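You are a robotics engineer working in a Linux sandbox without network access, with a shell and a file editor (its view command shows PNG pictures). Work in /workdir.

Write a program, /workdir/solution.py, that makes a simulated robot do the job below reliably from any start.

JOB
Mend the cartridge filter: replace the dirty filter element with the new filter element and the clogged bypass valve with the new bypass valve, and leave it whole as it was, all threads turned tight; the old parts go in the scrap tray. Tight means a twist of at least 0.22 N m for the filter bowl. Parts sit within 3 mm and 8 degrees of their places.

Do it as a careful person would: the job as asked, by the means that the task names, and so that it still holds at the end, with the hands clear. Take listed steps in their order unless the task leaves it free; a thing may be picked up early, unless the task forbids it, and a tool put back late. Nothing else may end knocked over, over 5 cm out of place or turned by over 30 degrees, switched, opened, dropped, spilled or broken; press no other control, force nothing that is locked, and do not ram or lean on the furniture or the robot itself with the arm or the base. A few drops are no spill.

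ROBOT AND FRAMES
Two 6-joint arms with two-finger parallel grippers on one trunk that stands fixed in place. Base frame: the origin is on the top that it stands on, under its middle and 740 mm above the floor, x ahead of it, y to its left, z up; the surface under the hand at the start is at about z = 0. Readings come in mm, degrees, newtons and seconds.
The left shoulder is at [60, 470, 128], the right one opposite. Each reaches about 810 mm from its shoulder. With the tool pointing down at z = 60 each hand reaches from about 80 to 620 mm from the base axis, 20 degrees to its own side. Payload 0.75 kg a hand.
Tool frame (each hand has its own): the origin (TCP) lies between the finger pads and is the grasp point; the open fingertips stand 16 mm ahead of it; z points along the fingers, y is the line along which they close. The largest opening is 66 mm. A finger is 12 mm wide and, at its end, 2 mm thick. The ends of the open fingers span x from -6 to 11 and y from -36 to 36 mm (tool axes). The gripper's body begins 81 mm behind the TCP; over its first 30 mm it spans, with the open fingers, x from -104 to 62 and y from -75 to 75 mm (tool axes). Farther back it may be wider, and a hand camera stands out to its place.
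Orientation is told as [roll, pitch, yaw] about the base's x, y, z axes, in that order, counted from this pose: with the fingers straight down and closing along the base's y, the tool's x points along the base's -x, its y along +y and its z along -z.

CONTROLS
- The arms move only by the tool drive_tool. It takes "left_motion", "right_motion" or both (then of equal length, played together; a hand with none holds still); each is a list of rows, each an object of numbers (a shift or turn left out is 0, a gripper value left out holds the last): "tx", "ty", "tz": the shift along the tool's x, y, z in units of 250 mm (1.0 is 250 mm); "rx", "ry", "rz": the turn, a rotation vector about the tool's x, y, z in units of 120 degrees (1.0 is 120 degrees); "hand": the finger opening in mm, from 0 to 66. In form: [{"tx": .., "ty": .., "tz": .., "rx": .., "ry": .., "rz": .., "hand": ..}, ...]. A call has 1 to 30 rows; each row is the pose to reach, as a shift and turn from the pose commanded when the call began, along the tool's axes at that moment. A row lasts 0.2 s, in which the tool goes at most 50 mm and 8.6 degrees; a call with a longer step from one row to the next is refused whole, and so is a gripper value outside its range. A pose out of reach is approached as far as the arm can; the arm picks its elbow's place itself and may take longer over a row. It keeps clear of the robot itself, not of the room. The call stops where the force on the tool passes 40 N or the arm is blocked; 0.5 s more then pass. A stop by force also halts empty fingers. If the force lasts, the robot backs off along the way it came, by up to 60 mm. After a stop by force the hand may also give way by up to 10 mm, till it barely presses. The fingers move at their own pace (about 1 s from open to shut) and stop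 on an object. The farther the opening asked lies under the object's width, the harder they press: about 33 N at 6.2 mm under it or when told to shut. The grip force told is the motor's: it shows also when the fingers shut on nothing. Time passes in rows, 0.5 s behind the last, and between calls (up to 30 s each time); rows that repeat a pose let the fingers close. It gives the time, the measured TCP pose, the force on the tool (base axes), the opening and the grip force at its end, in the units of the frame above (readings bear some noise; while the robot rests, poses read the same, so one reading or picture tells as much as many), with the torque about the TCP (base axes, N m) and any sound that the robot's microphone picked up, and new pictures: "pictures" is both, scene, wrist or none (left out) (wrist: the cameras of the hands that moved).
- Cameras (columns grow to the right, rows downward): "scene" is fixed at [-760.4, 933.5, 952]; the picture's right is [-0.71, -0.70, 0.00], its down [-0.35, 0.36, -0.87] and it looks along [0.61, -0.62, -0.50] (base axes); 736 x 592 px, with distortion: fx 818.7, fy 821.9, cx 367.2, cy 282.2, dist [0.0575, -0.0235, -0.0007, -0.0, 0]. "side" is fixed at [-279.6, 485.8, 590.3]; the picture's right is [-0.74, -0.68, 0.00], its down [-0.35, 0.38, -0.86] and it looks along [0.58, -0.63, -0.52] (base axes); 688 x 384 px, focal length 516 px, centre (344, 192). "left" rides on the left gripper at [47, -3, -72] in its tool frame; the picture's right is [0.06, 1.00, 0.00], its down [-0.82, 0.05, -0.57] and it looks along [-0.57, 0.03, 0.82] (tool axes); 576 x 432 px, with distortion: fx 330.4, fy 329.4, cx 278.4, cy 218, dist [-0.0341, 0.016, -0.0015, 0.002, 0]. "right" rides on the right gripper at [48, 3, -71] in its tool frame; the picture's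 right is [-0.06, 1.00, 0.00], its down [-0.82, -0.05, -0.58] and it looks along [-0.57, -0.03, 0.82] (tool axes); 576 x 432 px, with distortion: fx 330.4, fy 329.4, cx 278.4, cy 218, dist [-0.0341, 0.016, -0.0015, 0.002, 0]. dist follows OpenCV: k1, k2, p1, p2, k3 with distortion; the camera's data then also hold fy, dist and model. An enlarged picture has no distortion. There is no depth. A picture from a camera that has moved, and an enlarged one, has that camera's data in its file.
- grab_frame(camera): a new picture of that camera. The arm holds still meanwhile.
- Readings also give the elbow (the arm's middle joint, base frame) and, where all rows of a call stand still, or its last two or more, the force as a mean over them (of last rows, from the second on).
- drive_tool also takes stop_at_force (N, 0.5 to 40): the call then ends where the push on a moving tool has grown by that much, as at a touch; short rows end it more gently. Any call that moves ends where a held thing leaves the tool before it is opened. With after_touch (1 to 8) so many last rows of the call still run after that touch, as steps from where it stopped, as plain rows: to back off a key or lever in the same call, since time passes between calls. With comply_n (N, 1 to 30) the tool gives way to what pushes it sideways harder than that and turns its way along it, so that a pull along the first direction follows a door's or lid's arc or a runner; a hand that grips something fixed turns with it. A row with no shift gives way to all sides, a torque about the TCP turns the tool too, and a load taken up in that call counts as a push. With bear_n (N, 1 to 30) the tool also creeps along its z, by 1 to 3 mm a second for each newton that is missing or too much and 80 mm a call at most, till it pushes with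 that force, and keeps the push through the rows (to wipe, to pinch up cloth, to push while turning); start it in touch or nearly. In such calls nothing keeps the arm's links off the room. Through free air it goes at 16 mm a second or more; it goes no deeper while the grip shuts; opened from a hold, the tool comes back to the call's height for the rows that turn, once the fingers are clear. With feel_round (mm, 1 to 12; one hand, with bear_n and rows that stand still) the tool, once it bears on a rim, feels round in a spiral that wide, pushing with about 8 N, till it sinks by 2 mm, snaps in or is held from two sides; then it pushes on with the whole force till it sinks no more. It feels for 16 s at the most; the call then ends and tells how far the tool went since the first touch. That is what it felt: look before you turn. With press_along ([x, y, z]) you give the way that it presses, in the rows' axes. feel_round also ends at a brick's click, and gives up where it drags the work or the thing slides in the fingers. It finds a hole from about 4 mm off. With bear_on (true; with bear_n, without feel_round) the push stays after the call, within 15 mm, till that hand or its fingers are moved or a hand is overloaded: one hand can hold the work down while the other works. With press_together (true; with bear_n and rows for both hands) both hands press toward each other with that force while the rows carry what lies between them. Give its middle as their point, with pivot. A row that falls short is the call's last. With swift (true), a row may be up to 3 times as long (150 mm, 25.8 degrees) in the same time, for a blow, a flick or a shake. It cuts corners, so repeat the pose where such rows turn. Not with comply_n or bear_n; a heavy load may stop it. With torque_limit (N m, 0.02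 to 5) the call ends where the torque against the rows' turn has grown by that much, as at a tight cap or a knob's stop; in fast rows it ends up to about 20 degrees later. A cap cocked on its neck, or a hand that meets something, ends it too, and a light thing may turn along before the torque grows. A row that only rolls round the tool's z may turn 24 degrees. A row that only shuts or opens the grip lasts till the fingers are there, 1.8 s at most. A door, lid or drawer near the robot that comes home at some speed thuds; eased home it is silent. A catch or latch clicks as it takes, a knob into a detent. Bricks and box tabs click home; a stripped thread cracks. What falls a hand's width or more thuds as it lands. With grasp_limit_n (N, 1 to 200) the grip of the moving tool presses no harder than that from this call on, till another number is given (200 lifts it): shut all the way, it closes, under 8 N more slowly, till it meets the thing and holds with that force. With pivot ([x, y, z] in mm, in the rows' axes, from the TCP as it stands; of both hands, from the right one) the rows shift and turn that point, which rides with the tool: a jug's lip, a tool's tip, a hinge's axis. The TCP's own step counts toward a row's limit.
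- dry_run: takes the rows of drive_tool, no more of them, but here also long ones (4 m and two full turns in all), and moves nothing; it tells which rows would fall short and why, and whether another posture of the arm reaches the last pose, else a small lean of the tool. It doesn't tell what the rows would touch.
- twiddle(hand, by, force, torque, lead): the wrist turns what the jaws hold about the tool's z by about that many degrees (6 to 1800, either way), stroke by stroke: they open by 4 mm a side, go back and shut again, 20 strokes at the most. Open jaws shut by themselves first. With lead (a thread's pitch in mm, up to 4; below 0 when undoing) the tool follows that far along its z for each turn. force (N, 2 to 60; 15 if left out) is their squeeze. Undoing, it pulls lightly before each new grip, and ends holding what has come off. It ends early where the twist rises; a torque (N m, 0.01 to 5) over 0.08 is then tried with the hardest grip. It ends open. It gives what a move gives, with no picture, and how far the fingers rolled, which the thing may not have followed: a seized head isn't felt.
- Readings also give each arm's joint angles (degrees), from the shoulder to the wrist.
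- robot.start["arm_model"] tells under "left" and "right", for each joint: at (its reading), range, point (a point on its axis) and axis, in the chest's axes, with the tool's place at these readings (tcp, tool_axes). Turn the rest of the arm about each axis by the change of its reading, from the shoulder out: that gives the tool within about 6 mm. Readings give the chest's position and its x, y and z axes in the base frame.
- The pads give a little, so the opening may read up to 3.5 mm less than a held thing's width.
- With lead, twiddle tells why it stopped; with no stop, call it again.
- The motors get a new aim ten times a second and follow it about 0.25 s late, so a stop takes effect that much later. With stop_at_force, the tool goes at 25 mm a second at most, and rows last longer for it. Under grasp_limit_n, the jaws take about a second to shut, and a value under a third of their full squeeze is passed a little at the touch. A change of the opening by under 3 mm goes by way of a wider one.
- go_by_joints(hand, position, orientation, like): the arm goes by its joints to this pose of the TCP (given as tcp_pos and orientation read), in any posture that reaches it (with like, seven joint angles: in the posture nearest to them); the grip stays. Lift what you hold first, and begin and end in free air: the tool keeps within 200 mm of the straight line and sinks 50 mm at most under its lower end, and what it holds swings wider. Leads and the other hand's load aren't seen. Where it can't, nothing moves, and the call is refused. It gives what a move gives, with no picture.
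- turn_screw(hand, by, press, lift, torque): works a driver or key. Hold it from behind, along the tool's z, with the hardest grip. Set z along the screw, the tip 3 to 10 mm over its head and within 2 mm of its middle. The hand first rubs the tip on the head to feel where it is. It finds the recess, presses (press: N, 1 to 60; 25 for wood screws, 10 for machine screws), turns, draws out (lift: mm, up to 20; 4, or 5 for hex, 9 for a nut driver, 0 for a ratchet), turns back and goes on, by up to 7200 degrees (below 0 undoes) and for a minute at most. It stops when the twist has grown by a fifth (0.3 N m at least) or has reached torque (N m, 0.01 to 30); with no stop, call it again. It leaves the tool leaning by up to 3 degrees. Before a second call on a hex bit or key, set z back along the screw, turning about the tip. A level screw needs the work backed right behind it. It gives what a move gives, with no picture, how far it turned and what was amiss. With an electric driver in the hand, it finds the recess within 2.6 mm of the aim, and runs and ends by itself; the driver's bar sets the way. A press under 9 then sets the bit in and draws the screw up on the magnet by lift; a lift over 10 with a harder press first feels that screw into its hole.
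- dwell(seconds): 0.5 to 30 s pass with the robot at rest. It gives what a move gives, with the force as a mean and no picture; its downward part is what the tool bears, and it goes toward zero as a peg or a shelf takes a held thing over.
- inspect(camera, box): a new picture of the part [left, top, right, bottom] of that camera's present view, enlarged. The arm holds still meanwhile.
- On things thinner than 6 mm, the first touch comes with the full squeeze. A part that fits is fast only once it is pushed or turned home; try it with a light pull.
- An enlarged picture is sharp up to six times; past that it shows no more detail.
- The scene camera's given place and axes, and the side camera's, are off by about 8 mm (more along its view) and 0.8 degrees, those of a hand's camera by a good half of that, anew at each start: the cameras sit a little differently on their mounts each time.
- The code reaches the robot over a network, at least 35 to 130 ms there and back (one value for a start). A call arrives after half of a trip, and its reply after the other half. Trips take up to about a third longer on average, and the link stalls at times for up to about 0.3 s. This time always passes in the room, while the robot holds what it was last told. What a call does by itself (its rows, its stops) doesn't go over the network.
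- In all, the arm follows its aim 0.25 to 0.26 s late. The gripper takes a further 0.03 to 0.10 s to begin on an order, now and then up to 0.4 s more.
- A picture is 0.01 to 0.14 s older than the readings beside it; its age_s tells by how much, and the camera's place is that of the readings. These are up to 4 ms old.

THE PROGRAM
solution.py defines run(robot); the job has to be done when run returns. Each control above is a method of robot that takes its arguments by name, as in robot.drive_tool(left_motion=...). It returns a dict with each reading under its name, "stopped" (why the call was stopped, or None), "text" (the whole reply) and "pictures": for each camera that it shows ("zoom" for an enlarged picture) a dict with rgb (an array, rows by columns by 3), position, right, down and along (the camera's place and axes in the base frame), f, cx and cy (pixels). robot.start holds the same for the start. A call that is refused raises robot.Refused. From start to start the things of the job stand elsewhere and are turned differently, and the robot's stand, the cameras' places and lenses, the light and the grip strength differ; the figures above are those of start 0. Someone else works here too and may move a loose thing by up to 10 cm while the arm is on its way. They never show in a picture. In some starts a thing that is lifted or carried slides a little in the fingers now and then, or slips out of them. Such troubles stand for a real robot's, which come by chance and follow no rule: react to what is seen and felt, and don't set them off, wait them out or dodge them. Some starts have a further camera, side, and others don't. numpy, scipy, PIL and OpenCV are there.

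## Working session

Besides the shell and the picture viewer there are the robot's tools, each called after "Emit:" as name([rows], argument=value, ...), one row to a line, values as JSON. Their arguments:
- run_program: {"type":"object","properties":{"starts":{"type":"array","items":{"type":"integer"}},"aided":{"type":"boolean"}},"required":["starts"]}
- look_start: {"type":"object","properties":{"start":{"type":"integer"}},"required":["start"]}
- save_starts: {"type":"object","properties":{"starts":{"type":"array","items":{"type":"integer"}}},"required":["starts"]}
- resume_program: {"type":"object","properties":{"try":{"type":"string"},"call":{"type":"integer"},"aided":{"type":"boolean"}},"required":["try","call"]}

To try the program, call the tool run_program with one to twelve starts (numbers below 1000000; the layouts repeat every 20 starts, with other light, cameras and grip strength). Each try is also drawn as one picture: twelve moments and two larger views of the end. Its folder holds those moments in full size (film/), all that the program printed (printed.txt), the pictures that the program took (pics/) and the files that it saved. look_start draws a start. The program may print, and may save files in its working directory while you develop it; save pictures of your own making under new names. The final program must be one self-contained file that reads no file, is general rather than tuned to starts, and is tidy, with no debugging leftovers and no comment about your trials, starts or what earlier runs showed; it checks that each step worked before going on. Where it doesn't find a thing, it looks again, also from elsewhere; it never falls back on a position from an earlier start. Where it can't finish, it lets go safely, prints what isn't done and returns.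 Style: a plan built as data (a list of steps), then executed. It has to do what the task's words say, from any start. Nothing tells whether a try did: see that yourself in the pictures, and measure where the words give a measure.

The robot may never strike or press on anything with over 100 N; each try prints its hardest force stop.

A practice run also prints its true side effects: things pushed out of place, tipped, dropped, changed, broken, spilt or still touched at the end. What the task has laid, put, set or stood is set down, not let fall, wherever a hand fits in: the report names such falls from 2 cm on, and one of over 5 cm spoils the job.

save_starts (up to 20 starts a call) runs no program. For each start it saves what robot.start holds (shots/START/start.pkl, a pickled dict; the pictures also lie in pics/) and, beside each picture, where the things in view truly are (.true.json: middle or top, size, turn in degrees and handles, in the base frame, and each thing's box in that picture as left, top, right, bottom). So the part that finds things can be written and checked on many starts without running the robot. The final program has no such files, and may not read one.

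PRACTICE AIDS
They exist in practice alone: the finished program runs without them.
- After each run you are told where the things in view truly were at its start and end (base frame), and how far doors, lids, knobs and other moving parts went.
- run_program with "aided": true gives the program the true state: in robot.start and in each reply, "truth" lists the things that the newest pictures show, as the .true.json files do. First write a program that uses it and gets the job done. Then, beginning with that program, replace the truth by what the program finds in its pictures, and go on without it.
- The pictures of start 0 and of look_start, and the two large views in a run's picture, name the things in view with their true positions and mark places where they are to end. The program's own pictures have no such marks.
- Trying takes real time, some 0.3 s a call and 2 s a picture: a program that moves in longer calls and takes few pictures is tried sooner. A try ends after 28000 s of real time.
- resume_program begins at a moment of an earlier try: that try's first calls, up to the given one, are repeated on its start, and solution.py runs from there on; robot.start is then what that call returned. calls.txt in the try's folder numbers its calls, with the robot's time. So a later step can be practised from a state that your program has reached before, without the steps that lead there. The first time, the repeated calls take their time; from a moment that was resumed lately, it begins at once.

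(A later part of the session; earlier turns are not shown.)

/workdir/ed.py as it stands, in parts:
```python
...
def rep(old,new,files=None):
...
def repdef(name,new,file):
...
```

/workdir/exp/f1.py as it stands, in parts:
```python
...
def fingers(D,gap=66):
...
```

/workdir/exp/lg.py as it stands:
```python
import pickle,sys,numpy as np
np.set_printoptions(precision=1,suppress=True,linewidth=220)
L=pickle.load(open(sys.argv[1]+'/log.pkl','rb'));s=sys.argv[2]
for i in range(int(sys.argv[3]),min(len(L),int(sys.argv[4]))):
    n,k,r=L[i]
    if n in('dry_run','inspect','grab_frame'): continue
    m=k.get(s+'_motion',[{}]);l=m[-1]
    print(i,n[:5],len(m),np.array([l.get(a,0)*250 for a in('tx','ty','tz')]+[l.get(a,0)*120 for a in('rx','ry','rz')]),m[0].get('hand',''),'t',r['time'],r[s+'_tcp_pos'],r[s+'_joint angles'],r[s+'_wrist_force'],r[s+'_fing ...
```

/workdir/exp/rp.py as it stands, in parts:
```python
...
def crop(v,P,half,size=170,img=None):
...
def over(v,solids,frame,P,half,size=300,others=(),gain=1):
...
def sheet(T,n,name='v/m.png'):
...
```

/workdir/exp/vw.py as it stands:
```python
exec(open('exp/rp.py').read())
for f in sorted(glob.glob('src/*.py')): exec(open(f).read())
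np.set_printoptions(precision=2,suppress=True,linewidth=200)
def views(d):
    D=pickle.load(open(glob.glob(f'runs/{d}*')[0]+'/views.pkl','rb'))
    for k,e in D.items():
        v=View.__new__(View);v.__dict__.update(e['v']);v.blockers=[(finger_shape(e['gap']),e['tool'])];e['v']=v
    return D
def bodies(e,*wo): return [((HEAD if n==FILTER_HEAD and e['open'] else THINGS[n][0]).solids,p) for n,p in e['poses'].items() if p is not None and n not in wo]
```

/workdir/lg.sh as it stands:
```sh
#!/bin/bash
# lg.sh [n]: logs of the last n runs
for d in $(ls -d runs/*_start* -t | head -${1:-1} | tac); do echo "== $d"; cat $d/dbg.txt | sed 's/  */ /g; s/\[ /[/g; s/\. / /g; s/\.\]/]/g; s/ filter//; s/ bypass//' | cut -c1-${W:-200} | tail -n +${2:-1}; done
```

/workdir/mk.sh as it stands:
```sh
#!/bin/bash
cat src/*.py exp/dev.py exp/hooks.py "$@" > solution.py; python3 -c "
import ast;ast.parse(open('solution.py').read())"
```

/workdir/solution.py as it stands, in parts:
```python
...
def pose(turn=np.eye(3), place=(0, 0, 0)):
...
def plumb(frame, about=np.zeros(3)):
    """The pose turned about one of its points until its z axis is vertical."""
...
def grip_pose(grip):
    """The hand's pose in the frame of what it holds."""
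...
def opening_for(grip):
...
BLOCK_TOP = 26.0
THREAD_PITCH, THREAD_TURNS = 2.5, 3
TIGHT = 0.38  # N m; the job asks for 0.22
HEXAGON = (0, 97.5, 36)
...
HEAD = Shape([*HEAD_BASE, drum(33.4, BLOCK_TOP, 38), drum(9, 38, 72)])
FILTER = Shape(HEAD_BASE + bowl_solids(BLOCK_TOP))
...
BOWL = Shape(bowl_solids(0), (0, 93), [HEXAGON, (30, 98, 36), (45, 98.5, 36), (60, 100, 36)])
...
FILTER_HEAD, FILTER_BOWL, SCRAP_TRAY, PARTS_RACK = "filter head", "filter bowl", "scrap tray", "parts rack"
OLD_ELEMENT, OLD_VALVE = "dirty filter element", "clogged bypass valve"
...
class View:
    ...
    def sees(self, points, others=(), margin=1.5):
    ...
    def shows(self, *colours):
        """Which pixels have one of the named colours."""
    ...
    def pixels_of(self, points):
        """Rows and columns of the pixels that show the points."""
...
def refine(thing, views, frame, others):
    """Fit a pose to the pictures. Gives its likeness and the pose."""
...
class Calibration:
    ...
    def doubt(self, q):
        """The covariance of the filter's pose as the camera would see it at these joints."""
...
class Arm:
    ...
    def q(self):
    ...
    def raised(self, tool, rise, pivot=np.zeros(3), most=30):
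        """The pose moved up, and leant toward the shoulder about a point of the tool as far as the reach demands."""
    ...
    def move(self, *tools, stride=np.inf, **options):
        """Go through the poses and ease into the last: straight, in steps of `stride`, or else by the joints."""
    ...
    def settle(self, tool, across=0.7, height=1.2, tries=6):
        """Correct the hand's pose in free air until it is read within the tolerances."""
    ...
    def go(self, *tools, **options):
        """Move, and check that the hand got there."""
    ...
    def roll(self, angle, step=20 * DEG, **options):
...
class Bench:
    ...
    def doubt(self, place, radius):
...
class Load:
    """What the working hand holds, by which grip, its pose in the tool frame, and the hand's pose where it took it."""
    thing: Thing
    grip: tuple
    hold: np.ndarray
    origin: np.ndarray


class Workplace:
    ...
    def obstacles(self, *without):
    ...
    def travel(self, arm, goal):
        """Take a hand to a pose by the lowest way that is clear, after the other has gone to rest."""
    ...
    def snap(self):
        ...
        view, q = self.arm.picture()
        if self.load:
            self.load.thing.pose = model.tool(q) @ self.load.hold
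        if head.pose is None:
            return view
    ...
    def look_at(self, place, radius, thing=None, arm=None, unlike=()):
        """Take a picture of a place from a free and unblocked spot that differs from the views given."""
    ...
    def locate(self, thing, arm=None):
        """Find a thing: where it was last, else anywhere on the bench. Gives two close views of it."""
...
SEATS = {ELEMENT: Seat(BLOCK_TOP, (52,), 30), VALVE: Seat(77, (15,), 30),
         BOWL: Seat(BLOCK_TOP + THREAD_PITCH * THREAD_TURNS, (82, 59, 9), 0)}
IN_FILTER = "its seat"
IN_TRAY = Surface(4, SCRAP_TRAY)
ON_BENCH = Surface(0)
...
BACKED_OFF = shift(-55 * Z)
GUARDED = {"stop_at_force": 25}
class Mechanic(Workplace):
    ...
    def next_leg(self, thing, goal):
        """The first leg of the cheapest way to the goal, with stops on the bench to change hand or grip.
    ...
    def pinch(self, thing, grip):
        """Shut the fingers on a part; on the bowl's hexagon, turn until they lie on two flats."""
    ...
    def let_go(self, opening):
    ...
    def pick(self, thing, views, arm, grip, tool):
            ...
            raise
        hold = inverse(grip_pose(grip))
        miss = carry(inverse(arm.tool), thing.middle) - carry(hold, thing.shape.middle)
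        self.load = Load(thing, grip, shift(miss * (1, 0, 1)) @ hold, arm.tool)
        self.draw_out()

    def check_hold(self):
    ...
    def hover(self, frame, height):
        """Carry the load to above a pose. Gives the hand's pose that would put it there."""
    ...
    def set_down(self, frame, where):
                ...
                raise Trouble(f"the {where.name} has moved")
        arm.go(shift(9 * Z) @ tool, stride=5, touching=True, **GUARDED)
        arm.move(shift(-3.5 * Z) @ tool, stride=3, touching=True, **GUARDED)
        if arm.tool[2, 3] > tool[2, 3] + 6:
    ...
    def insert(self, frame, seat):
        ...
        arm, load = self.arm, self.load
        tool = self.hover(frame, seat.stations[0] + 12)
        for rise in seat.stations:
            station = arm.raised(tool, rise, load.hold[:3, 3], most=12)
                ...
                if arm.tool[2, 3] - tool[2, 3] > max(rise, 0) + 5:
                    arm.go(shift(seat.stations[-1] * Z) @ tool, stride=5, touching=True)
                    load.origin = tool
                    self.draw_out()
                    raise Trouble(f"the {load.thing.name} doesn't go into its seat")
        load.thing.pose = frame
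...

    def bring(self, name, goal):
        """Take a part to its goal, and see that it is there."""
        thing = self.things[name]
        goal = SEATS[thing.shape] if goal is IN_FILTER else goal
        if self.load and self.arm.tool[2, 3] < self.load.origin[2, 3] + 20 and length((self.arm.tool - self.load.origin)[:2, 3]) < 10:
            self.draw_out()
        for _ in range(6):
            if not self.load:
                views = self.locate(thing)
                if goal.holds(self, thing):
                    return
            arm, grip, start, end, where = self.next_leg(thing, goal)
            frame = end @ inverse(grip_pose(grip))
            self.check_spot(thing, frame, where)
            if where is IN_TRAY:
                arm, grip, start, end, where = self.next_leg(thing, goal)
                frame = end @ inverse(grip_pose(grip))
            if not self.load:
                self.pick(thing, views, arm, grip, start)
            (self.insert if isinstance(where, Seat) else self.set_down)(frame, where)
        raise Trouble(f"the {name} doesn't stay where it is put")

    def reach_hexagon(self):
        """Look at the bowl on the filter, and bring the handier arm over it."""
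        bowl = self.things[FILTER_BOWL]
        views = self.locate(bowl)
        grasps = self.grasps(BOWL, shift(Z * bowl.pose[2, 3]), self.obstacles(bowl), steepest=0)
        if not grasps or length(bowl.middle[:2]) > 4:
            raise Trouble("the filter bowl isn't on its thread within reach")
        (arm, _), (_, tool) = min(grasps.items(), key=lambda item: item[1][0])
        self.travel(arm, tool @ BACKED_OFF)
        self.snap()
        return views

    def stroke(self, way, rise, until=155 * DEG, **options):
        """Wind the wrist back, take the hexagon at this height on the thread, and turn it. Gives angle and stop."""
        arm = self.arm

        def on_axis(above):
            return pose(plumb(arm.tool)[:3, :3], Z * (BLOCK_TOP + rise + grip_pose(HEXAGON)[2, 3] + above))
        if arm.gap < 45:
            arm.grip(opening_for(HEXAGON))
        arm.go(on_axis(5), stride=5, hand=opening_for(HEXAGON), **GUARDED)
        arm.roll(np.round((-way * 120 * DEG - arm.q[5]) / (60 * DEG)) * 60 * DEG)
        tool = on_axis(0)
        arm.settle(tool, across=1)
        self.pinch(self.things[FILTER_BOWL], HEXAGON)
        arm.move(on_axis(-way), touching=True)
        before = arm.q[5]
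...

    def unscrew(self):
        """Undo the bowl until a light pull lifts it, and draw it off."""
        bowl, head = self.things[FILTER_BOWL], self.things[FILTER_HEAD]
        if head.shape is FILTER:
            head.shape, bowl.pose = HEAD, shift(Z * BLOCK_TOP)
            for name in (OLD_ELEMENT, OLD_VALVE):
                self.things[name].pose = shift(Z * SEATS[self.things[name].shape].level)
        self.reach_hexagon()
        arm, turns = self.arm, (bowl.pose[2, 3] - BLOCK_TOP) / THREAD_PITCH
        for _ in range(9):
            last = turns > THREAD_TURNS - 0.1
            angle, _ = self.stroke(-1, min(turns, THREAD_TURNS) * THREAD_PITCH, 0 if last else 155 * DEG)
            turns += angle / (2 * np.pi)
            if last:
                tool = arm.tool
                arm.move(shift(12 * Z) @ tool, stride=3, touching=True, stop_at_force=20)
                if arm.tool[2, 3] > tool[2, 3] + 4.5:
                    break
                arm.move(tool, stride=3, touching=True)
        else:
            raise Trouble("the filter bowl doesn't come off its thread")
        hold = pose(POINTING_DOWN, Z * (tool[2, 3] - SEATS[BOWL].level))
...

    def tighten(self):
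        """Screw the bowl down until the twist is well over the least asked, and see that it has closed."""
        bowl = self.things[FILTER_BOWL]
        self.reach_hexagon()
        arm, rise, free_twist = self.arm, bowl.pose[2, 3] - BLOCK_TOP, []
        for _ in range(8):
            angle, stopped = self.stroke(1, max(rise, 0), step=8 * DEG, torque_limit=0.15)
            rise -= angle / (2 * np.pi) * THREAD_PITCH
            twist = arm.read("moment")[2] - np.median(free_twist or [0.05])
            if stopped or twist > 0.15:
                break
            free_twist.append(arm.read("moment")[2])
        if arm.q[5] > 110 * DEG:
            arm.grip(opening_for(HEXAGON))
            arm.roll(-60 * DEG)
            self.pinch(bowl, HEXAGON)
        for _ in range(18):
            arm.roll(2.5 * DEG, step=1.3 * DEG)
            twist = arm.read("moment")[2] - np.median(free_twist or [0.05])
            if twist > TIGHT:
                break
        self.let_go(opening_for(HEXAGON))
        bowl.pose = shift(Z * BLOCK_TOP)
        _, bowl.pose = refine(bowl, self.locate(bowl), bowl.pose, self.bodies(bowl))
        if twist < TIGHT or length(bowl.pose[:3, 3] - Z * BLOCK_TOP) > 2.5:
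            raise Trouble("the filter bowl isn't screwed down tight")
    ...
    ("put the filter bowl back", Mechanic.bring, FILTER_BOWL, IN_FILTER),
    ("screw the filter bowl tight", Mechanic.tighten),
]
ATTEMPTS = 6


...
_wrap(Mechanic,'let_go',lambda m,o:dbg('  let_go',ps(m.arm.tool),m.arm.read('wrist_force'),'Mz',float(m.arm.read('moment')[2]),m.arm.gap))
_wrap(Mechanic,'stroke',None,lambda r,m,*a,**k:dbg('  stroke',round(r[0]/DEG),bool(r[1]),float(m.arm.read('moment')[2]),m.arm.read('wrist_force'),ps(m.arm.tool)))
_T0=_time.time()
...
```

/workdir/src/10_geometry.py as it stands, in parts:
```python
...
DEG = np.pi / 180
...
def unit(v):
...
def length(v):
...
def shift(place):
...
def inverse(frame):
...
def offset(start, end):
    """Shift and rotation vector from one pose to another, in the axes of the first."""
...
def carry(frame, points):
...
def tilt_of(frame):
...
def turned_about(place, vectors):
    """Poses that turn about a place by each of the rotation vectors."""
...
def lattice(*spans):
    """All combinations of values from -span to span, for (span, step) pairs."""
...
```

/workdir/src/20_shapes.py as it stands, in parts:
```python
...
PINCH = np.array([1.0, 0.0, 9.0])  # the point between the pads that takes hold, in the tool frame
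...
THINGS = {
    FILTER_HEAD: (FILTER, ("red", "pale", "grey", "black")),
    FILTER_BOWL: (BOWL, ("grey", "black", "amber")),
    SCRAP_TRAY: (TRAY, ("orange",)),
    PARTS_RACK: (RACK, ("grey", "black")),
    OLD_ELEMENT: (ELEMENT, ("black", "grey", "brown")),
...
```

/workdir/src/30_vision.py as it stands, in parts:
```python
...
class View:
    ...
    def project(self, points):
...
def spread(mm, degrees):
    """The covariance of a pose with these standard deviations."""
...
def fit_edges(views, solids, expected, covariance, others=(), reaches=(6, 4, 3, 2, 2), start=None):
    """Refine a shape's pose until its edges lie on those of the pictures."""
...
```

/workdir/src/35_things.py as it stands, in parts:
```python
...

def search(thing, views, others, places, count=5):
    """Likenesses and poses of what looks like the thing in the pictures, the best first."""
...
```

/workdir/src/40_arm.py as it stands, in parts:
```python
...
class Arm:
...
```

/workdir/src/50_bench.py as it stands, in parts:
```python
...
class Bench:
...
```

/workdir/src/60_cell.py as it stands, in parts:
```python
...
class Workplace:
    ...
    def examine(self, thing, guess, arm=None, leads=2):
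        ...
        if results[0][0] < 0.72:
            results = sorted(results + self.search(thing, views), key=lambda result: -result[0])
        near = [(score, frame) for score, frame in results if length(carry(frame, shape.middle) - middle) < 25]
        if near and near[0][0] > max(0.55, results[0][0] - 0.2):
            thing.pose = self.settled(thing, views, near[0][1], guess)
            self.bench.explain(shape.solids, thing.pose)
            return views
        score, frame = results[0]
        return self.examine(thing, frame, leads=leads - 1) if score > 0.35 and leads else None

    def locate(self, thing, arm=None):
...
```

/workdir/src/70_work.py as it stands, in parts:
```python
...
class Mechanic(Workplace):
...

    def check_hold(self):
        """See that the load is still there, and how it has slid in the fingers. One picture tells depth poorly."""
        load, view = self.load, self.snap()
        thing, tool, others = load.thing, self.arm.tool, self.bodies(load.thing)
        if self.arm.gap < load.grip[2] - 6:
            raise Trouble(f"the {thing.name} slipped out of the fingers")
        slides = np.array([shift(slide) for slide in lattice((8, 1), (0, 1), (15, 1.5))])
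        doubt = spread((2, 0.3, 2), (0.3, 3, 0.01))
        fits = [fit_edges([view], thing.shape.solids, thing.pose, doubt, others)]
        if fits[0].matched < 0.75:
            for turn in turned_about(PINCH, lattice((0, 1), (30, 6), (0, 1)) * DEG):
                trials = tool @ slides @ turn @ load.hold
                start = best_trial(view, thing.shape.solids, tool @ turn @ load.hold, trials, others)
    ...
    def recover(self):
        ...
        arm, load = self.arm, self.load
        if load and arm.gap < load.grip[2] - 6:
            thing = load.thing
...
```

```bash
cd /workdir && M=18 python3 sm.py 4
```

```text
== runs/019_start21
[136] let_go [-164.8 135.6 110.3] z[0.1 -0.6] [-0.9 3.3 21.8] Mz 0.0 33.8
[350] let_go [0 2 132.5] z[0 0.1] [0.1 -1.3 0.6] Mz 0.47 33.8
[357] STEP stand_clear () t 742.5 real 503
== runs/019_start30
[142] hold [23 -0.1 5.6 0.1 -18.1 0 ] [-171.1 58.4 102 ] tilt 18 ERR [1.9 5.4 -0 ] truetilt 1 was [-1.8 -0.4 -3.1] truetilt 1
[144] TROUBLE something is in the way under the bowl [<module>, run, run, attempt, bring, set_down]
[149] hold [0.7 -1.1 0.3 -0.2 -0.4 0 ] [-174.4 47.6 100.2] tilt 9 ERR [2.6 5.6 -0.8] truetilt 12 was [1.7 5.9 -1 ] truetilt 12
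[151] TROUBLE something is in the way under the bowl [<module>, run, run, attempt, bring, set_down]
[154] TROUBLE something lies where the bowl was to stand [<module>, run, run, attempt, bring, check_spot]
[161] hold [-20.7 0.2 3.1 -0.1 17.4 0.1] [110.3 -219.4 101 ] tilt 17 ERR [0.3 -0.4 -1 ] truetilt 21 was [5.5 -0.7 -1.6] truetilt 21
[174] search clogged valve [0.68 [0 -1 92] 4, 0.42 [66 204 15] 61]
[286] >> drive_tool stopped in row 3 (right hand): it sank and bears again, or is held from two sides; the commanded pose is now the measured one [the right tool went sin
[397] let_go [-1 -0.7 132.3] z[-0.3 -0.3] [-0.9 -2.8 0.5] Mz 0.46 34.2
[405] STEP stand_clear () t 886.7 real 603
== runs/019_start44
[61] examine new element right True [0.89] best 0.89 [124.9 -77.5 26.2] tilt 90 ERR [-0.1 -0.5 0.2] truetilt 90
[61] leg new element right 75 [120.7 -79 35.2] z[13.8 4.9] -> [-180.8 92.8 35.7] z[-10.5 10.5] Surface 0
[91] examine new element right True [0.78] best 0.78 [-182.6 100.7 27.2] tilt 90 ERR [-0.6 0.7 0.2] truetilt 90
[91] leg new element left 45 [-192.6 110.7 34.2] z[28.6 -28.9] -> [-159.9 81.5 45.1] z[-35.1 -20.3] Surface 0
[180] let_go [-190.6 220.9 107.2] z[-0.2 -0.2] [-1.3 5.7 22.8] Mz 0.01 33.8
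[210] hold [-1.4 -0.3 -0.3 -0 3.2 -0.1] [58.6 155.4 64.4] tilt 3 ERR [-0.4 1.4 -0.6] truetilt 0 was [0.2 1.7 -0.3] truetilt 0
[235] >> drive_tool stopped in row 10 (left hand): the held thing left the tool; the commanded pose is now the measured one [stopped in row 10 (left hand): the held thing
[235] TROUBLE stopped in row 10 (left hand): the held thing left the tool; the commanded pose is now the measured one [run, attempt, bring, pick, draw_out, go]
[275] TROUBLE the new element has moved [<module>, run, run, attempt, bring, pick]
[279] search new element [0.91 [-55 -316 28] 89, 0.77 [-260 107 31] 1]
[284] search new element [0.97 [-259 105 30] 0, 0.82 [-253 88 36] 0]
[305] hold [-1.3 -0.2 0.8 0.1 4.7 -0 ] [1 -3.1 123.1] tilt 4 ERR [-1 0.9 2.1] truetilt 3 was [-1.9 1.7 1.4] truetilt 3
[311] >> drive_tool None [the left tool went since the first touch: [-1.1, 1.0, -0.3]]
[434] let_go [0.5 0.9 132.6] z[0.1 0.2] [-2.2 0.6 0.4] Mz 0.46 33.8
[441] STEP stand_clear () t 1040.9 real 723
== runs/019_start71
[57] examine new valve right True [0.87] best 0.87 [-9.2 -63.4 15.3] tilt 80 ERR [-0.2 -0.4 0.3] truetilt 81
[57] leg new valve right -105 [-9.9 -77.5 22 ] z[1.2 24 ] -> [-152 -74.2 26.1] z[0 1] Surface 0
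[83] examine new valve right True [0.86] best 0.86 [-151.9 -62.9 14.1] tilt 103 ERR [0.1 0.1 0.1] truetilt 104
[83] leg new valve right -75 [-152.3 -48.5 19.4] z[0.7 -27 ] -> [-152 -56.8 28.6] z[0 13.9] Surface 0
[108] examine new valve right True [0.8] best 0.8 [-152.2 -62.6 14.5] tilt 59 ERR [-0.2 0.4 -0.5] truetilt 59
[108] leg new valve right -30 [-152.2 -49.2 26.8] z[-0.1 -27.6] -> [-137.8 4.9 32.8] z[14.3 24.8] Surface 0
[136] examine new element right True [0.95] best 0.95 [86.6 -59.6 34.3] tilt 7 ERR [-0.4 0.4 0.3] truetilt 7
[213] search clogged valve [0.71 [-0 -0 91] 3, 0.30 [84 89 18] 102]
[281] examine new element left True [0.87] best 0.87 [87.6 -59.6 33.9] tilt 7 ERR [0.6 0.4 -0.1] truetilt 7
[341] >> drive_tool stopped in row 3 (right hand): it sank and bears again, or is held from two sides; the commanded pose is now the measured one [the right tool went sin
[449] let_go [-0.3 0.3 132.5] z[0.3 -0 ] [2.4 1.4 1.9] Mz 0.67 34.0
[456] STEP stand_clear () t 1001.7 real 735
```

```bash
cd /workdir && cat src/*.py > /workdir/good_v1.py; export OMP_NUM_THREADS=1; python3 exp/grab.py runs/019_start30 & python3 exp/grab.py runs/019_start44; wait
cat > /tmp/a.py <<'EOF'
exec(open('exp/vw.py').read())
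D=views('019_start30');T=[]
for k,e in D.items():
    if e['load'] and k<145:
        n,h,g=e['load'];v=e['v'];sh=THINGS[n][0];f=e['tool']@h
        fit=fit_edges([v],sh.solids,f,spread((2,.3,2),(.3,3,.01)),bodies(e,n));P=carry(f,sh.middle+30*Z);print(k,n,fit.matched,fit.count,offset(f,fit.pose),carry(f,sh.middle)-e['T'][n][0])
        T.append(over(v,sh.solids,fit.pose,P,sh.radius*.8,400,gain=1.8))
D=views('019_start44');P=np.array([-55,-316,28.])
for k,e in D.items():
    if 276<k<280 and e['v'].holds(e['v'].project(P),-30): T.append(crop(e['v'],P,120,400));print(k,length(e['v'].eye-P))
sheet(T,3)
EOF
rm -f v/*; python3 /tmp/a.py; ./lg.sh 4 | awk '/start44/{p=1} /start71|start21|start30/{p=0} p' | sed -n '/^\[22[0-9]\]/,/^\[25[0-9]\]/p' | cut -c1-150
```

```text
140 filter bowl 0.8102564102564103 195 [ 0.1   0.18  0.96 -0.   -0.   -0.  ] [-0.51 -0.81 -3.24]
142 filter bowl 0.7474226804123711 194 [ 0.05  0.17  0.26 -0.   -0.    0.  ] [-0.7  -0.77 -3.18]
279 496.7141945566795
[223] examine dirty element left True [0.9] best 0.9 [-0.1 0.3 57 ] tilt 0 ERR [-0.1 0.3 0 ] truetilt 0
[223] leg dirty element left 0 [0.2 -0.7 78 ] z[-0 0] -> [-27.5 143.1 56 ] z[0 0] Surface 4
[227] examine scrap tray left True [0.95] best 0.95 [10.3 144.9 14.7] tilt 0 ERR [0.3 -0.1 -0.3] truetilt 0
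[227] leg dirty element left 0 [0.2 -0.7 78 ] z[-0 0] -> [-27.1 143.5 56 ] z[0 0] Surface 4
[234] pinch [-0.7 0.1 78 ] z[-0.1 0.3] 51.5 seen 0.95 [-0.6 0.5 0.3]
[235] >> drive_tool stopped in row 10 (left hand): the held thing left the tool; the commanded pose is now the measured one ['stopped in row 10 (left 
[235] TROUBLE stopped in row 10 (left hand): the held thing left the tool; the commanded pose is now the measured one ['run', 'attempt', 'bring', 'pic
[239] examine dirty element left True [0.92] best 0.92 [-0.4 0.1 57 ] tilt 0 ERR [-0.4 0.1 0 ] truetilt 0
[239] leg dirty element left 0 [-0.1 -0.9 78 ] z[0 -0] -> [-27.5 143.1 56 ] z[0 0] Surface 4
[243] examine scrap tray left True [0.82] best 0.82 [9.9 143.1 14.7] tilt 0 ERR [-0.1 -1.9 -0.3] truetilt 0
[243] leg dirty element left 0 [0.6 -0.2 78 ] z[0 -0] -> [-27.1 141.5 56 ] z[0 0] Surface 4
[255] pinch [0.6 -0 78.4] z[0 0] 51.7 seen 0.92 [-0.3 0.1 -0.7]
```

View /workdir/v/m.png

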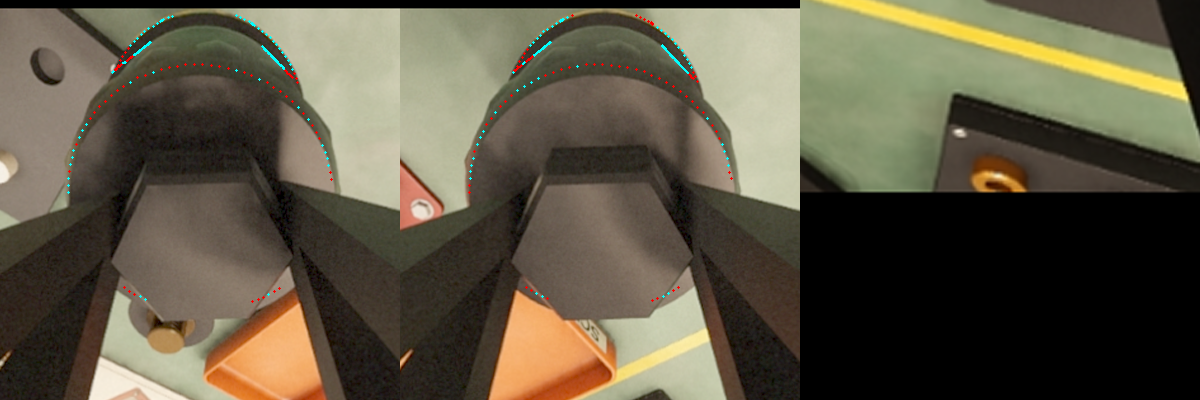

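```bash
cd /workdir && python3 exp/lg.py runs/019_start30 right 278 288 | sed 's/  */ /g' | cut -c1-200; python3 exp/lg.py runs/019_start71 right 334 343| sed 's/  */ /g' | cut -c1-200; grep -h -B2 -A2 "first touch" runs/019_start30/dbg.txt runs/019_start71/dbg.txt | sed 's/  */ /g; s/stopped in.*went//' | cut -c1-170
```

```text
278 drive 6 [ 1.8 -3.1 -58. 0.2 0.6 0.3] t 646.2 [176.0, -105.1, 115.0] [74.1, 8.4, 0.0, 101.4, -3.5, 70.9, -8.9] [0.2, 0.3, -3.9] 20.6
279 drive 12 [-109.2 -134. -8. 0.5 0.7 22.2] t 649.2 [319.4, -7.8, 139.3] [62.0, 37.0, 0.0, 51.8, -3.5, 90.7, -0.5] [-3.9, -7.5, -2.6] 20.6
281 drive 7 [ 0.4 6. 19.4 -0.3 1.7 -0.3] t 652.0 [316.5, -5.1, 122.2] [62.3, 38.6, 0.0, 52.0, -3.2, 90.2, 0.1] [-0.9, -2.9, 1.1] 20.6
282 drive 4 [-0.4 -3.8 -2.7 0.2 -0.1 0.1] t 653.4 [317.0, -5.8, 121.9] [62.3, 38.8, 0.0, 51.9, -3.3, 90.5, 0.0] [-0.8, -2.7, -0.2] 20.6
283 drive 4 [ 0.8 -0.4 -8.1 -0.3 -1. -0. ] t 654.8 [317.0, -5.9, 122.4] [62.3, 38.8, 0.0, 51.8, -3.3, 90.6, 0.0] [1.6, 3.1, -0.5] 20.6
284 drive 4 [ 0.1 -0.5 0.1 -0. -0. -0. ] t 656.2 [317.7, -6.4, 122.6] [62.2, 38.7, 0.0, 51.8, -3.3, 90.6, -0.1] [0.3, 3.2, -0.1] 20.6
285 drive 7 [-0.1 0.4 10.4 -0. 0. -0.1] t 658.3 [318.8, -5.3, 116.6] [62.2, 38.6, 0.0, 53.3, -3.3, 88.7, -0.1] [4.4, 9.3, 5.0] 20.6
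286 drive 3 [0. 0. 0. 0. 0. 0.] t 663.0 [318.4, -6.9, 107.5] [62.1, 37.4, 0.0, 57.1, -3.3, 85.0, 0.0] [1.3, 4.5, 5.7] 20.3
287 drive 1 [ -2.1 -0.8 -14.8 0. -1.8 0.1] t 663.9 [318.1, -6.2, 109.3] [62.1, 37.2, 0.0, 57.1, -3.2, 85.0, 0.0] [2.8, 6.1, -1.2] 20.3
334 drive 4 [-2.8 -1.4 4. 0.4 -0.2 0.4] t 772.3 [316.6, -59.7, 139.1] [58.2, 25.6, 0.0, 70.9, -0.6, 82.8, -0.7] [-4.5, -5.9, -1.7] 20.5
336 drive 6 [ 1.6 3.6 13.1 -0.1 2.2 -0.6] t 775.0 [315.5, -58.6, 126.7] [58.4, 27.3, 0.0, 70.5, -0.6, 83.2, -0.8] [-2.8, -5.4, -0.9] 20.5
337 drive 4 [ 2. -1.9 2.8 -0.2 0.5 0.3] t 776.4 [315.3, -58.8, 125.4] [58.4, 27.5, 0.0, 70.5, -0.6, 83.3, -0.8] [-0.5, -0.5, 1.0] 20.5
338 drive 4 [-0.5 -0.6 -9.8 0. -1.4 -0. ] t 777.8 [316.2, -59.2, 125.2] [58.3, 27.5, 0.0, 70.5, -0.6, 83.2, -1.0] [3.0, 4.2, -0.9] 20.5
339 drive 4 [ 1.7 1.5 -0.1 0.3 0.5 -0.1] t 779.2 [315.4, -60.2, 125.6] [58.3, 27.4, 0.0, 70.5, -0.6, 83.5, -0.9] [1.8, 3.0, -0.9] 20.5
340 drive 7 [-1.7 -1.2 19.9 -0.3 0.7 0.3] t 781.5 [316.5, -58.7, 119.5] [58.3, 27.4, 0.0, 71.7, -0.7, 81.6, -0.4] [0.1, 0.9, 8.2] 20.5
341 drive 3 [0. 0. 0. 0. 0. 0.] t 786.7 [316.2, -58.9, 109.9] [58.4, 28.2, 0.0, 72.3, -0.7, 80.8, -0.4] [-0.6, -0.6, 2.8] 20.2
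342 drive 1 [ -1.9 -0.2 -12.7 0. -1.7 0. ] t 787.5 [316.3, -58.9, 110.4] [58.4, 28.1, 0.0, 72.3, -0.7, 80.8, -0.4] [1.5, 3.4, -1.8] 20.2
[276] pinch [-140.7 -94.5 34.4] z[0.1 0.1] 20.6 seen 0.86 [-0.5 -0.9 -0.3]
[280] hold [-0. -0.2 0.8 -0.2 -1.2 0. ] [ 1.8 -0.7 123.7] tilt 2 ERR [-0.2 0.3 0.7] truetilt 1 was [-0.1 0.7 -0.1] truetilt 1
[286] >> drive_tool  since the first touch: [0.0, -1.3, -8.9]', 'stopped in row 3 (right hand): it sank and bears again, or is held from two sides; the commanded pose is 
[286] let_go [ 1.2 1.1 110.7] z[-0.1 0.4] [1.3 4.5 5.7] Mz -0.05 20.3
[293] examine new bypass valve right True [0.94] best 0.94 [ 0.3 0.1 91.9] tilt 0 ERR [ 0.3 0.1 -0.1] truetilt 0
--
[330] pinch [-134.1 11.9 33.6] z[-0. -0.1] 20.5 seen 0.92 [ 0.8 0.3 -0.5]
[335] hold [ 0.1 -0.6 0.6 -0.1 -1.8 0. ] [ 1.2 0.9 120.6] tilt 2 ERR [ 0.2 -0.1 0.6] truetilt 0 was [-0.2 0.5 0. ] truetilt 0
[341] >> drive_tool  since the first touch: [-0.5, -0.2, -9.7]', 'stopped in row 3 (right hand): it sank and bears again, or is held from two sides; the commanded pose is
[341] let_go [ 0.6 2.2 109.6] z[-0.9 -1.6] [-0.6 -0.6 2.8] Mz 0.0 20.2
[348] examine new bypass valve right True [0.92] best 0.92 [ 0.4 0.5 91.9] tilt 0 ERR [ 0.4 0.5 -0.1] truetilt 0
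```

```bash
cd /workdir && cat > /tmp/e.py <<'EOF'
import sys;sys.path.insert(0,'/workdir')
from ed import *
repdef('check_hold','''
    def check_hold(self):
        """See that the load is still there, and how it has slid in the fingers."""
        load, view = self.load, self.snap()
        thing = load.thing
        if self.has_lost_load():
            raise Trouble(f"the {thing.name} slipped out of the fingers")
        load.hold = seen_hold(thing.shape, view, self.arm.tool, load.hold, self.bodies(thing))

    def has_lost_load(self):
        return self.arm.gap < self.load.grip[2] - 6
''','70')
rep("if load and arm.gap < load.grip[2] - 6:","if load and self.has_lost_load():")
rep('''def search(thing, views, others, places, count=5):''','''def seen_hold(shape, view, tool, hold, others):
    """A held part's pose in the tool frame, as a picture shows it. It may have slid or turned between the pads."""
    slides = np.array([shift(slide) for slide in lattice((10, 1), (0, 1), (15, 1))])
    best = (-np.inf, tool @ hold)
    for degrees in range(-40, 41, 4):
        turned = turned_about(PINCH, [Y * degrees * DEG])[0] @ hold
        starts = [best_trial(view, shape.solids, tool @ turned, tool @ slides @ turned, others)]
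        for start in starts + [tool @ hold] * (degrees == 0):
            fit = fit_edges([view], shape.solids, start, spread((2, 0.3, 2), (0.3, 1.5, 0.01)), others)
            slide = length(carry(inverse(tool) @ fit.pose @ inverse(hold), PINCH) - PINCH)
            score = fit.matched * fit.count / (fit.count + 30) - abs(degrees) / 300 - slide / 100
            if fit.matched > 0.5 and score > best[0]:
                best = score, fit.pose
    expected, seen = (carry(frame, shape.middle) for frame in (tool @ hold, best[1]))
    sight = unit(expected - view.eye)
    unsure_depth = np.clip((seen - expected) @ sight, -1, 1)
    return inverse(tool) @ shift(-unsure_depth * sight) @ best[1]


def search(thing, views, others, places, count=5):''')
rep('''            results = sorted(results + self.search(thing, views), key=lambda result: -result[0])
        near = [(score, frame) for score, frame in results if length(carry(frame, shape.middle) - middle) < 25]
        if near and near[0][0] > max(0.55, results[0][0] - 0.2):
            thing.pose = self.settled(thing, views, near[0][1], guess)
            self.bench.explain(shape.solids, thing.pose)
            return views
        score, frame = results[0]
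        return self.examine(thing, frame, leads=leads - 1) if score > 0.35 and leads else None
''','''            results += self.search(thing, views)
        results = [(score, length(carry(frame, shape.middle) - middle), frame) for score, frame in results]
        score, away, frame = max(results, key=lambda result: result[0] - np.sqrt(result[1]) / 60)
        if away < 25 and score > 0.55:
            thing.pose = self.settled(thing, views, frame, guess)
            self.bench.explain(shape.solids, thing.pose)
            return views
        return self.examine(thing, frame, leads=leads - 1) if score > 0.35 and leads else None
''')
EOF
python3 /tmp/e.py; cat > /tmp/a.py <<'EOF'
exec(open('exp/vw.py').read())
np.set_printoptions(precision=1)
rng=np.random.default_rng(1)
for d in sys.argv[1:]:
  for k,e in views(d).items():
    if e['load'] and e['T'][e['load'][0]]:
        n,h,g=e['load'];sh=THINGS[n][0];t=e['tool'];o=[]
        for j in range(3):
            h0=h if j==0 else shift(rng.normal(0,3,3)*(1,0,1))@turned_about(PINCH,[Y*rng.normal(0,8)*DEG])[0]@h
            f=t@seen_hold(sh,e['v'],t,h0,bodies(e,n));o.append(f"{carry(f,sh.middle)-e['T'][n][0]} {tilt_of(f)/DEG:.0f}")
        print(k,n.split()[0][0]+n.split()[-1][0],g[0],'true',e['T'][n][1],*o)
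EOF
export OMP_NUM_THREADS=1; (python3 /tmp/a.py 019_start30 > /tmp/o1 & python3 /tmp/a.py 019_start44; wait; cat /tmp/o1) | sed 's/  */ /g'
```

```text
82 ne 75 true 90 [0.4 0.6 0.9] 91 [0.5 0.5 1. ] 91 [ 1. -0.1 1.7] 91
107 ne 45 true 2 [-2.1 1.8 -0.4] 2 [-2.4 1.6 -0.1] 3 [-2.5 1.5 -0.4] 5
176 fb 0 true 11 [-0.1 2. 0.2] 12 [-0.1 1.1 4.7] 11 [-0.1 2. -0.4] 12
178 fb 0 true 0 [-0.4 1.5 0.7] 0 [-0.4 1.2 0.1] 0 [-0.3 1.5 0.4] 0
210 cv 0 true 0 [-0.3 1.4 -0.5] 1 [ 0.2 1.4 -1.9] 4 [ 0.1 1.4 -1.5] 3
260 de 0 true 0 [-0.2 0.2 -0.2] 1 [-0.1 0.2 -0.2] 1 [-0.6 0.4 0.2] 0
305 ne 0 true 3 [-1. 0.8 2. ] 2 [-0.8 0.7 1.5] 2 [0. 0.4 0.2] 1
337 nv -15 true 1 [ 0.1 -0.7 1.6] 2 [ 0.3 -0.4 1.4] 2 [ 0.1 -0.7 1.5] 2
364 fb 0 true 0 [-0.1 0.3 -0.3] 0 [-0.6 0.7 0.7] 1 [-0.8 1. 1. ] 1
140 fb 0 true 8 [-0.5 -0.2 0.1] 8 [-0.3 0.3 -0.7] 8 [-0.8 0.1 0.5] 8
142 fb 0 true 1 [-0.5 -0.2 0.1] 0 [-0.6 0.2 -0.8] 1 [-0.6 0.2 -0.8] 1
147 fb 0 true 7 [5. 4.9 0.7] 24 [-1.4 -1.2 -2.3] 8 [-0.8 -0.8 -3.6] 8
149 fb 0 true 12 [1.5 4. 0.1] 5 [-0.8 0.2 0.1] 12 [ 5. 10.1 2.4] 21
154 fb 0 true 25 [-3.4 7.3 2.9] 40 [-3.4 8.2 1.8] 38 [-3.6 8.1 2.3] 39
158 fb 0 true 14 [-7.6 0.8 -1.8] 8 [ 4.7 1.6 -7.7] 9 [-2.3 1.2 -2.2] 11
161 fb 0 true 21 [-5. -0.9 8.2] 20 [19.3 -1. -1.8] 23 [18.5 -0.8 -3.2] 20
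193 cv -15 true 0 [0.4 1.8 0.1] 1 [-0.3 1.3 1.1] 2 [-0.2 1.4 0.9] 1
222 de 0 true 1 [0.1 0.3 0.5] 1 [0.3 0. 0.4] 0 [ 0.4 -0.1 0.2] 2
249 ne 0 true 0 [0.7 0.7 0.1] 1 [ 0.8 0.8 -0. ] 1 [0.7 0.8 0.1] 1
280 nv 0 true 1 [-0.1 0.5 -0.3] 4 [-1. -0.8 4. ] 5 [-0.7 -0.3 2.2] 0
321 fb 0 true 4 [-0.3 0.2 -0.4] 3 [ 2. 3. -0.8] 14 [ 1.9 3.1 -0.8] 14
```

```bash
cd /workdir && sed -i 's/^rng=.*/rng=np.random.default_rng(1);BOWL.solids=BOWL.solids[:3]+[drum(20,87,103.6,"tb",sides=6)]/; s/if e\[.load.\] and e/if e["load"] and "bowl" in e["load"][0] and e/' /tmp/a.py;  export OMP_NUM_THREADS=1; (python3 /tmp/a.py 019_start30 > /tmp/o1 & python3 /tmp/a.py 019_start44; wait; cat /tmp/o1) | sed 's/  */ /g'
```

```text
176 fb 0 true 11 [-0.1 2. 0.2] 12 [-0.1 1.9 -0.4] 12 [-0. 2.2 1.6] 12
178 fb 0 true 0 [-0.4 1.5 0.7] 0 [-0.4 1.9 2. ] 0 [-0.4 1.9 2. ] 0
364 fb 0 true 0 [-0.1 0.3 -0.3] 0 [-0.4 0.8 1.3] 0 [-0.1 0.3 -0.5] 0
140 fb 0 true 8 [-0.5 -0.2 -0. ] 8 [-0.3 0.3 -0.7] 8 [-0.8 -0. 0.4] 8
142 fb 0 true 1 [-0.5 0.2 1.2] 0 [-0.6 0.2 -0.7] 1 [-0.6 0.2 -0.7] 1
147 fb 0 true 7 [0.3 1.2 6. ] 9 [-1. 0.7 7.8] 7 [-0.9 0. 5.5] 7
149 fb 0 true 12 [-1.1 -1.3 5.2] 9 [-0.8 0.1 0.2] 12 [ 5.2 10. 2.4] 21
154 fb 0 true 25 [-6.1 7.8 7.7] 36 [-0.7 3.8 -0.4] 27 [-3.6 8.1 2.3] 39
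158 fb 0 true 14 [-7.5 0.7 -1.6] 7 [-4. 1.3 -3.1] 5 [-2.8 1.3 -2.3] 9
161 fb 0 true 21 [ 6. -0.9 -1.6] 1 [ 9.1 -0.9 -2.3] 7 [-0.8 -0.3 3.2] 20
321 fb 0 true 4 [-0.2 0.2 -0.4] 3 [-0.7 -0.4 1.4] 3 [-0.6 -0.9 1.5] 5
```

```bash
cd /workdir && cat > /tmp/e.py <<'EOF'
import sys;sys.path.insert(0,'/workdir')
from ed import *
repdef('reach_hexagon','''
    def reach_hexagon(self):
        """Look at the bowl on the filter, and bring the handier arm over it. Gives its height on the thread."""
        bowl = self.things[FILTER_BOWL]
        self.locate(bowl)
        grasps = self.grasps(BOWL, shift(Z * bowl.pose[2, 3]), self.obstacles(bowl), steepest=0)
        if not grasps or not SEATS[BOWL].holds(self, bowl):
            raise Trouble("the filter bowl isn't on its thread within reach")
        (arm, _), (_, tool) = min(grasps.items(), key=lambda item: item[1][0])
        self.travel(arm, tool @ BACKED_OFF)
        self.snap()
        return bowl.pose[2, 3] - BLOCK_TOP

    def on_hexagon(self, rise):
        """The hand's pose, as it is rolled now, on the bowl at this height on the thread."""
        return pose(plumb(self.arm.tool)[:3, :3], Z * (BLOCK_TOP + rise + grip_pose(HEXAGON)[2, 3]))

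    def take_hexagon(self, rise, roll):
        """Let the bowl go, roll the wrist to about this angle by whole flats, and take hold again."""
        arm = self.arm
        arm.grip(opening_for(HEXAGON))
        arm.go(self.on_hexagon(rise + 5), stride=5, **GUARDED)
        arm.roll(np.round((roll - arm.q[5]) / (60 * DEG)) * 60 * DEG)
        arm.settle(self.on_hexagon(rise), across=1)
        self.pinch(self.things[FILTER_BOWL], HEXAGON)
''','70')
repdef('stroke','''
    def stroke(self, way, rise, **options):
        """Turn the bowl through the wrist's range, in (1) or out (-1). Gives its new height, and why it stopped."""
        arm, on_thread = self.arm, np.clip(rise, 0, THREAD_LENGTH)
        self.take_hexagon(on_thread, -way * 120 * DEG)
        arm.move(self.on_hexagon(on_thread - way), touching=True)
        before = arm.q[5]
        stopped = arm.roll(way * 155 * DEG - before, **options)
        return rise - (arm.q[5] - before) / (2 * np.pi) * THREAD_PITCH, stopped
''','70')
repdef('unscrew','''
    def unscrew(self):
        """Undo the bowl until a light pull lifts it, and draw it off."""
        bowl, head = self.things[FILTER_BOWL], self.things[FILTER_HEAD]
        if head.shape is FILTER:
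            head.shape, bowl.pose = HEAD, shift(Z * BLOCK_TOP)
            for name in (OLD_ELEMENT, OLD_VALVE):
                self.things[name].pose = shift(Z * SEATS[self.things[name].shape].level)
        rise, arm = self.reach_hexagon(), self.arm
        for _ in range(9):
            rise, _ = self.stroke(-1, rise)
            if rise > THREAD_LENGTH + 0.4:
                self.take_hexagon(THREAD_LENGTH, 0)
                tool = arm.tool
                arm.move(shift(12 * Z) @ tool, stride=3, touching=True, stop_at_force=20)
                if arm.tool[2, 3] > tool[2, 3] + 4.5:
                    bowl.pose = shift(Z * SEATS[BOWL].level)
                    return self.note_load(bowl, HEXAGON, tool)
                arm.move(tool, stride=3, touching=True)
        raise Trouble("the filter bowl doesn't come off its thread")
''','70')
repdef('tighten','''
    def tighten(self):
        """Screw the bowl down until the twist is well over the least asked, and see that it has closed."""
        bowl = self.things[FILTER_BOWL]
        rise, arm, drags = self.reach_hexagon(), self.arm, []

        def twist():
            return arm.read("moment")[2] - np.median(drags or [0.05])
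        for _ in range(8):
            rise, stopped = self.stroke(1, rise, step=8 * DEG, torque_limit=0.15)
            if twist() > 0.15 or (stopped and rise < 1):
                break
            drags.append(arm.read("moment")[2])
        self.take_hexagon(max(rise, 0), 0)
        for _ in range(24):
            arm.roll(2.5 * DEG, step=1.3 * DEG)
            reached = twist()
            if reached > TIGHT:
                break
        self.let_go(opening_for(HEXAGON))
        bowl.pose = shift(Z * BLOCK_TOP)
        _, bowl.pose = refine(bowl, self.locate(bowl), bowl.pose, self.bodies(bowl))
        if reached < TIGHT or length(bowl.pose[:3, 3] - Z * BLOCK_TOP) > 2.5:
            raise Trouble("the filter bowl isn't screwed down tight")
''','70')
rep('''        hold = inverse(grip_pose(grip))
        miss = carry(inverse(arm.tool), thing.middle) - carry(hold, thing.shape.middle)
        self.load = Load(thing, grip, shift(miss * (1, 0, 1)) @ hold, arm.tool)
        self.draw_out()
''','''        self.note_load(thing, grip, arm.tool)
''')
repdef('draw_out','''
    def note_load(self, thing, grip, tool):
        """Note that the hand took a part at this pose; shutting has centred it between the fingers."""
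        hold = inverse(grip_pose(grip))
        miss = carry(inverse(tool), thing.middle) - carry(hold, thing.shape.middle)
        self.load = Load(thing, grip, shift(miss * (1, 0, 1)) @ hold, tool)

    def draw_out(self):
        """Lift a load that isn't free yet: straight off the filter if it sits there, else off the ground."""
        arm, load = self.arm, self.load
        if not load or load.resting is None:
            return
        shape = load.thing.shape
        on_filter = length(carry(load.resting @ load.hold, shape.middle)[:2]) < 15
        for rise in SEATS[shape].stations[::-1] if on_filter else (25,):
            higher = arm.raised(load.resting, rise + 3, load.hold[:3, 3])
            if higher is None:
                raise Trouble(f"the {arm.side} arm can't lift the {load.thing.name}")
            if higher[2, 3] > arm.tool[2, 3]:
                arm.go(higher, stride=8, touching=True)
        load.resting = None
''','70')
rep('''    """What the working hand holds, by which grip, its pose in the tool frame, and the hand's pose where it took it."""
    thing: Thing
    grip: tuple
    hold: np.ndarray
    origin: np.ndarray
''','''    """What the working hand holds."""
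    thing: Thing
    grip: tuple
    hold: np.ndarray  # the thing's pose in the tool frame
    resting: np.ndarray  # the hand's pose at which the thing rests on its place; None once it is lifted clear
''')
rep('''        tool = self.hover(frame, seat.stations[0] + 12)
''','''        tool = load.resting = self.hover(frame, seat.stations[0] + 12)
''')
rep('''        arm.go(shift(9 * Z) @ tool, stride=5, touching=True, **GUARDED)
''','''        load.resting = tool
        arm.go(shift(9 * Z) @ tool, stride=5, touching=True, **GUARDED)
''')
rep('''                    arm.go(shift(seat.stations[-1] * Z) @ tool, stride=5, touching=True)
                    load.origin = tool
                    self.draw_out()
''','')
repdef('bring','''
    def bring(self, name, goal):
        """Take a part to its goal, and see that it is there."""
        thing = self.things[name]
        goal = SEATS[thing.shape] if goal is IN_FILTER else goal
        for _ in range(6):
            self.draw_out()
            if goal is IN_TRAY:
                self.locate(self.things[goal.name])
            if not self.load:
                views = self.locate(thing)
                if goal.holds(self, thing):
                    return
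            arm, grip, start, end, where = self.next_leg(thing, goal)
            frame = end @ inverse(grip_pose(grip))
            if where is ON_BENCH:
                self.check_spot(thing, frame)
            if not self.load:
                self.pick(thing, views, arm, grip, start)
                self.draw_out()
            (self.insert if isinstance(where, Seat) else self.set_down)(frame, where)
        raise Trouble(f"the {name} doesn't stay where it is put")
''','70')
repdef('check_spot','''
    def check_spot(self, thing, frame):
        """Look whether the place on the bench that is meant for a part is still free."""
        middle, radius = carry(frame, thing.shape.middle) * (1, 1, 0), thing.shape.corners[:, 0].max() + 5
        view = self.look_at(middle, 60)
        probes = middle + lattice((radius, 3), (radius, 3), (0, 1))
        probes = probes[(np.linalg.norm(probes - middle, axis=1) < radius) & view.sees(probes, self.bodies(), 4)]
        if np.sum(~view.shows("bench", "yellow")[view.pixels_of(probes)]) > 40:
            self.bench.doubt(middle, radius)
            raise Trouble(f"something lies where the {thing.name} was to stand")
''','70')
rep("THREAD_PITCH, THREAD_TURNS = 2.5, 3","THREAD_PITCH, THREAD_LENGTH = 2.5, 7.5")
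rep("BLOCK_TOP + THREAD_PITCH * THREAD_TURNS","BLOCK_TOP + THREAD_LENGTH")
rep('''        if self.load:
            _, grip, _, end, _ = self.next_leg''','''        if self.load:
            self.draw_out()
            _, grip, _, end, _ = self.next_leg''')
rep('''    ("screw the filter bowl tight", Mechanic.tighten),
''','''    ("screw the filter bowl tight", Mechanic.tighten),
    ("see that the clogged bypass valve is still in the tray", Mechanic.bring, OLD_VALVE, IN_TRAY),
    ("see that the dirty filter element is still in the tray", Mechanic.bring, OLD_ELEMENT, IN_TRAY),
''')
rep('"""Undo the bowl until a light pull lifts it, and draw it off."""','"""Undo the bowl until a light pull lifts it. Ends holding it."""')
rep("round(r[0]/DEG),bool(r[1])","float(r[0]),bool(r[1])")
EOF
python3 /tmp/e.py; ./mk.sh; python3 -m pyflakes solution.py 2>&1 | head
```

```text
python3.13: No module named pyflakes
```

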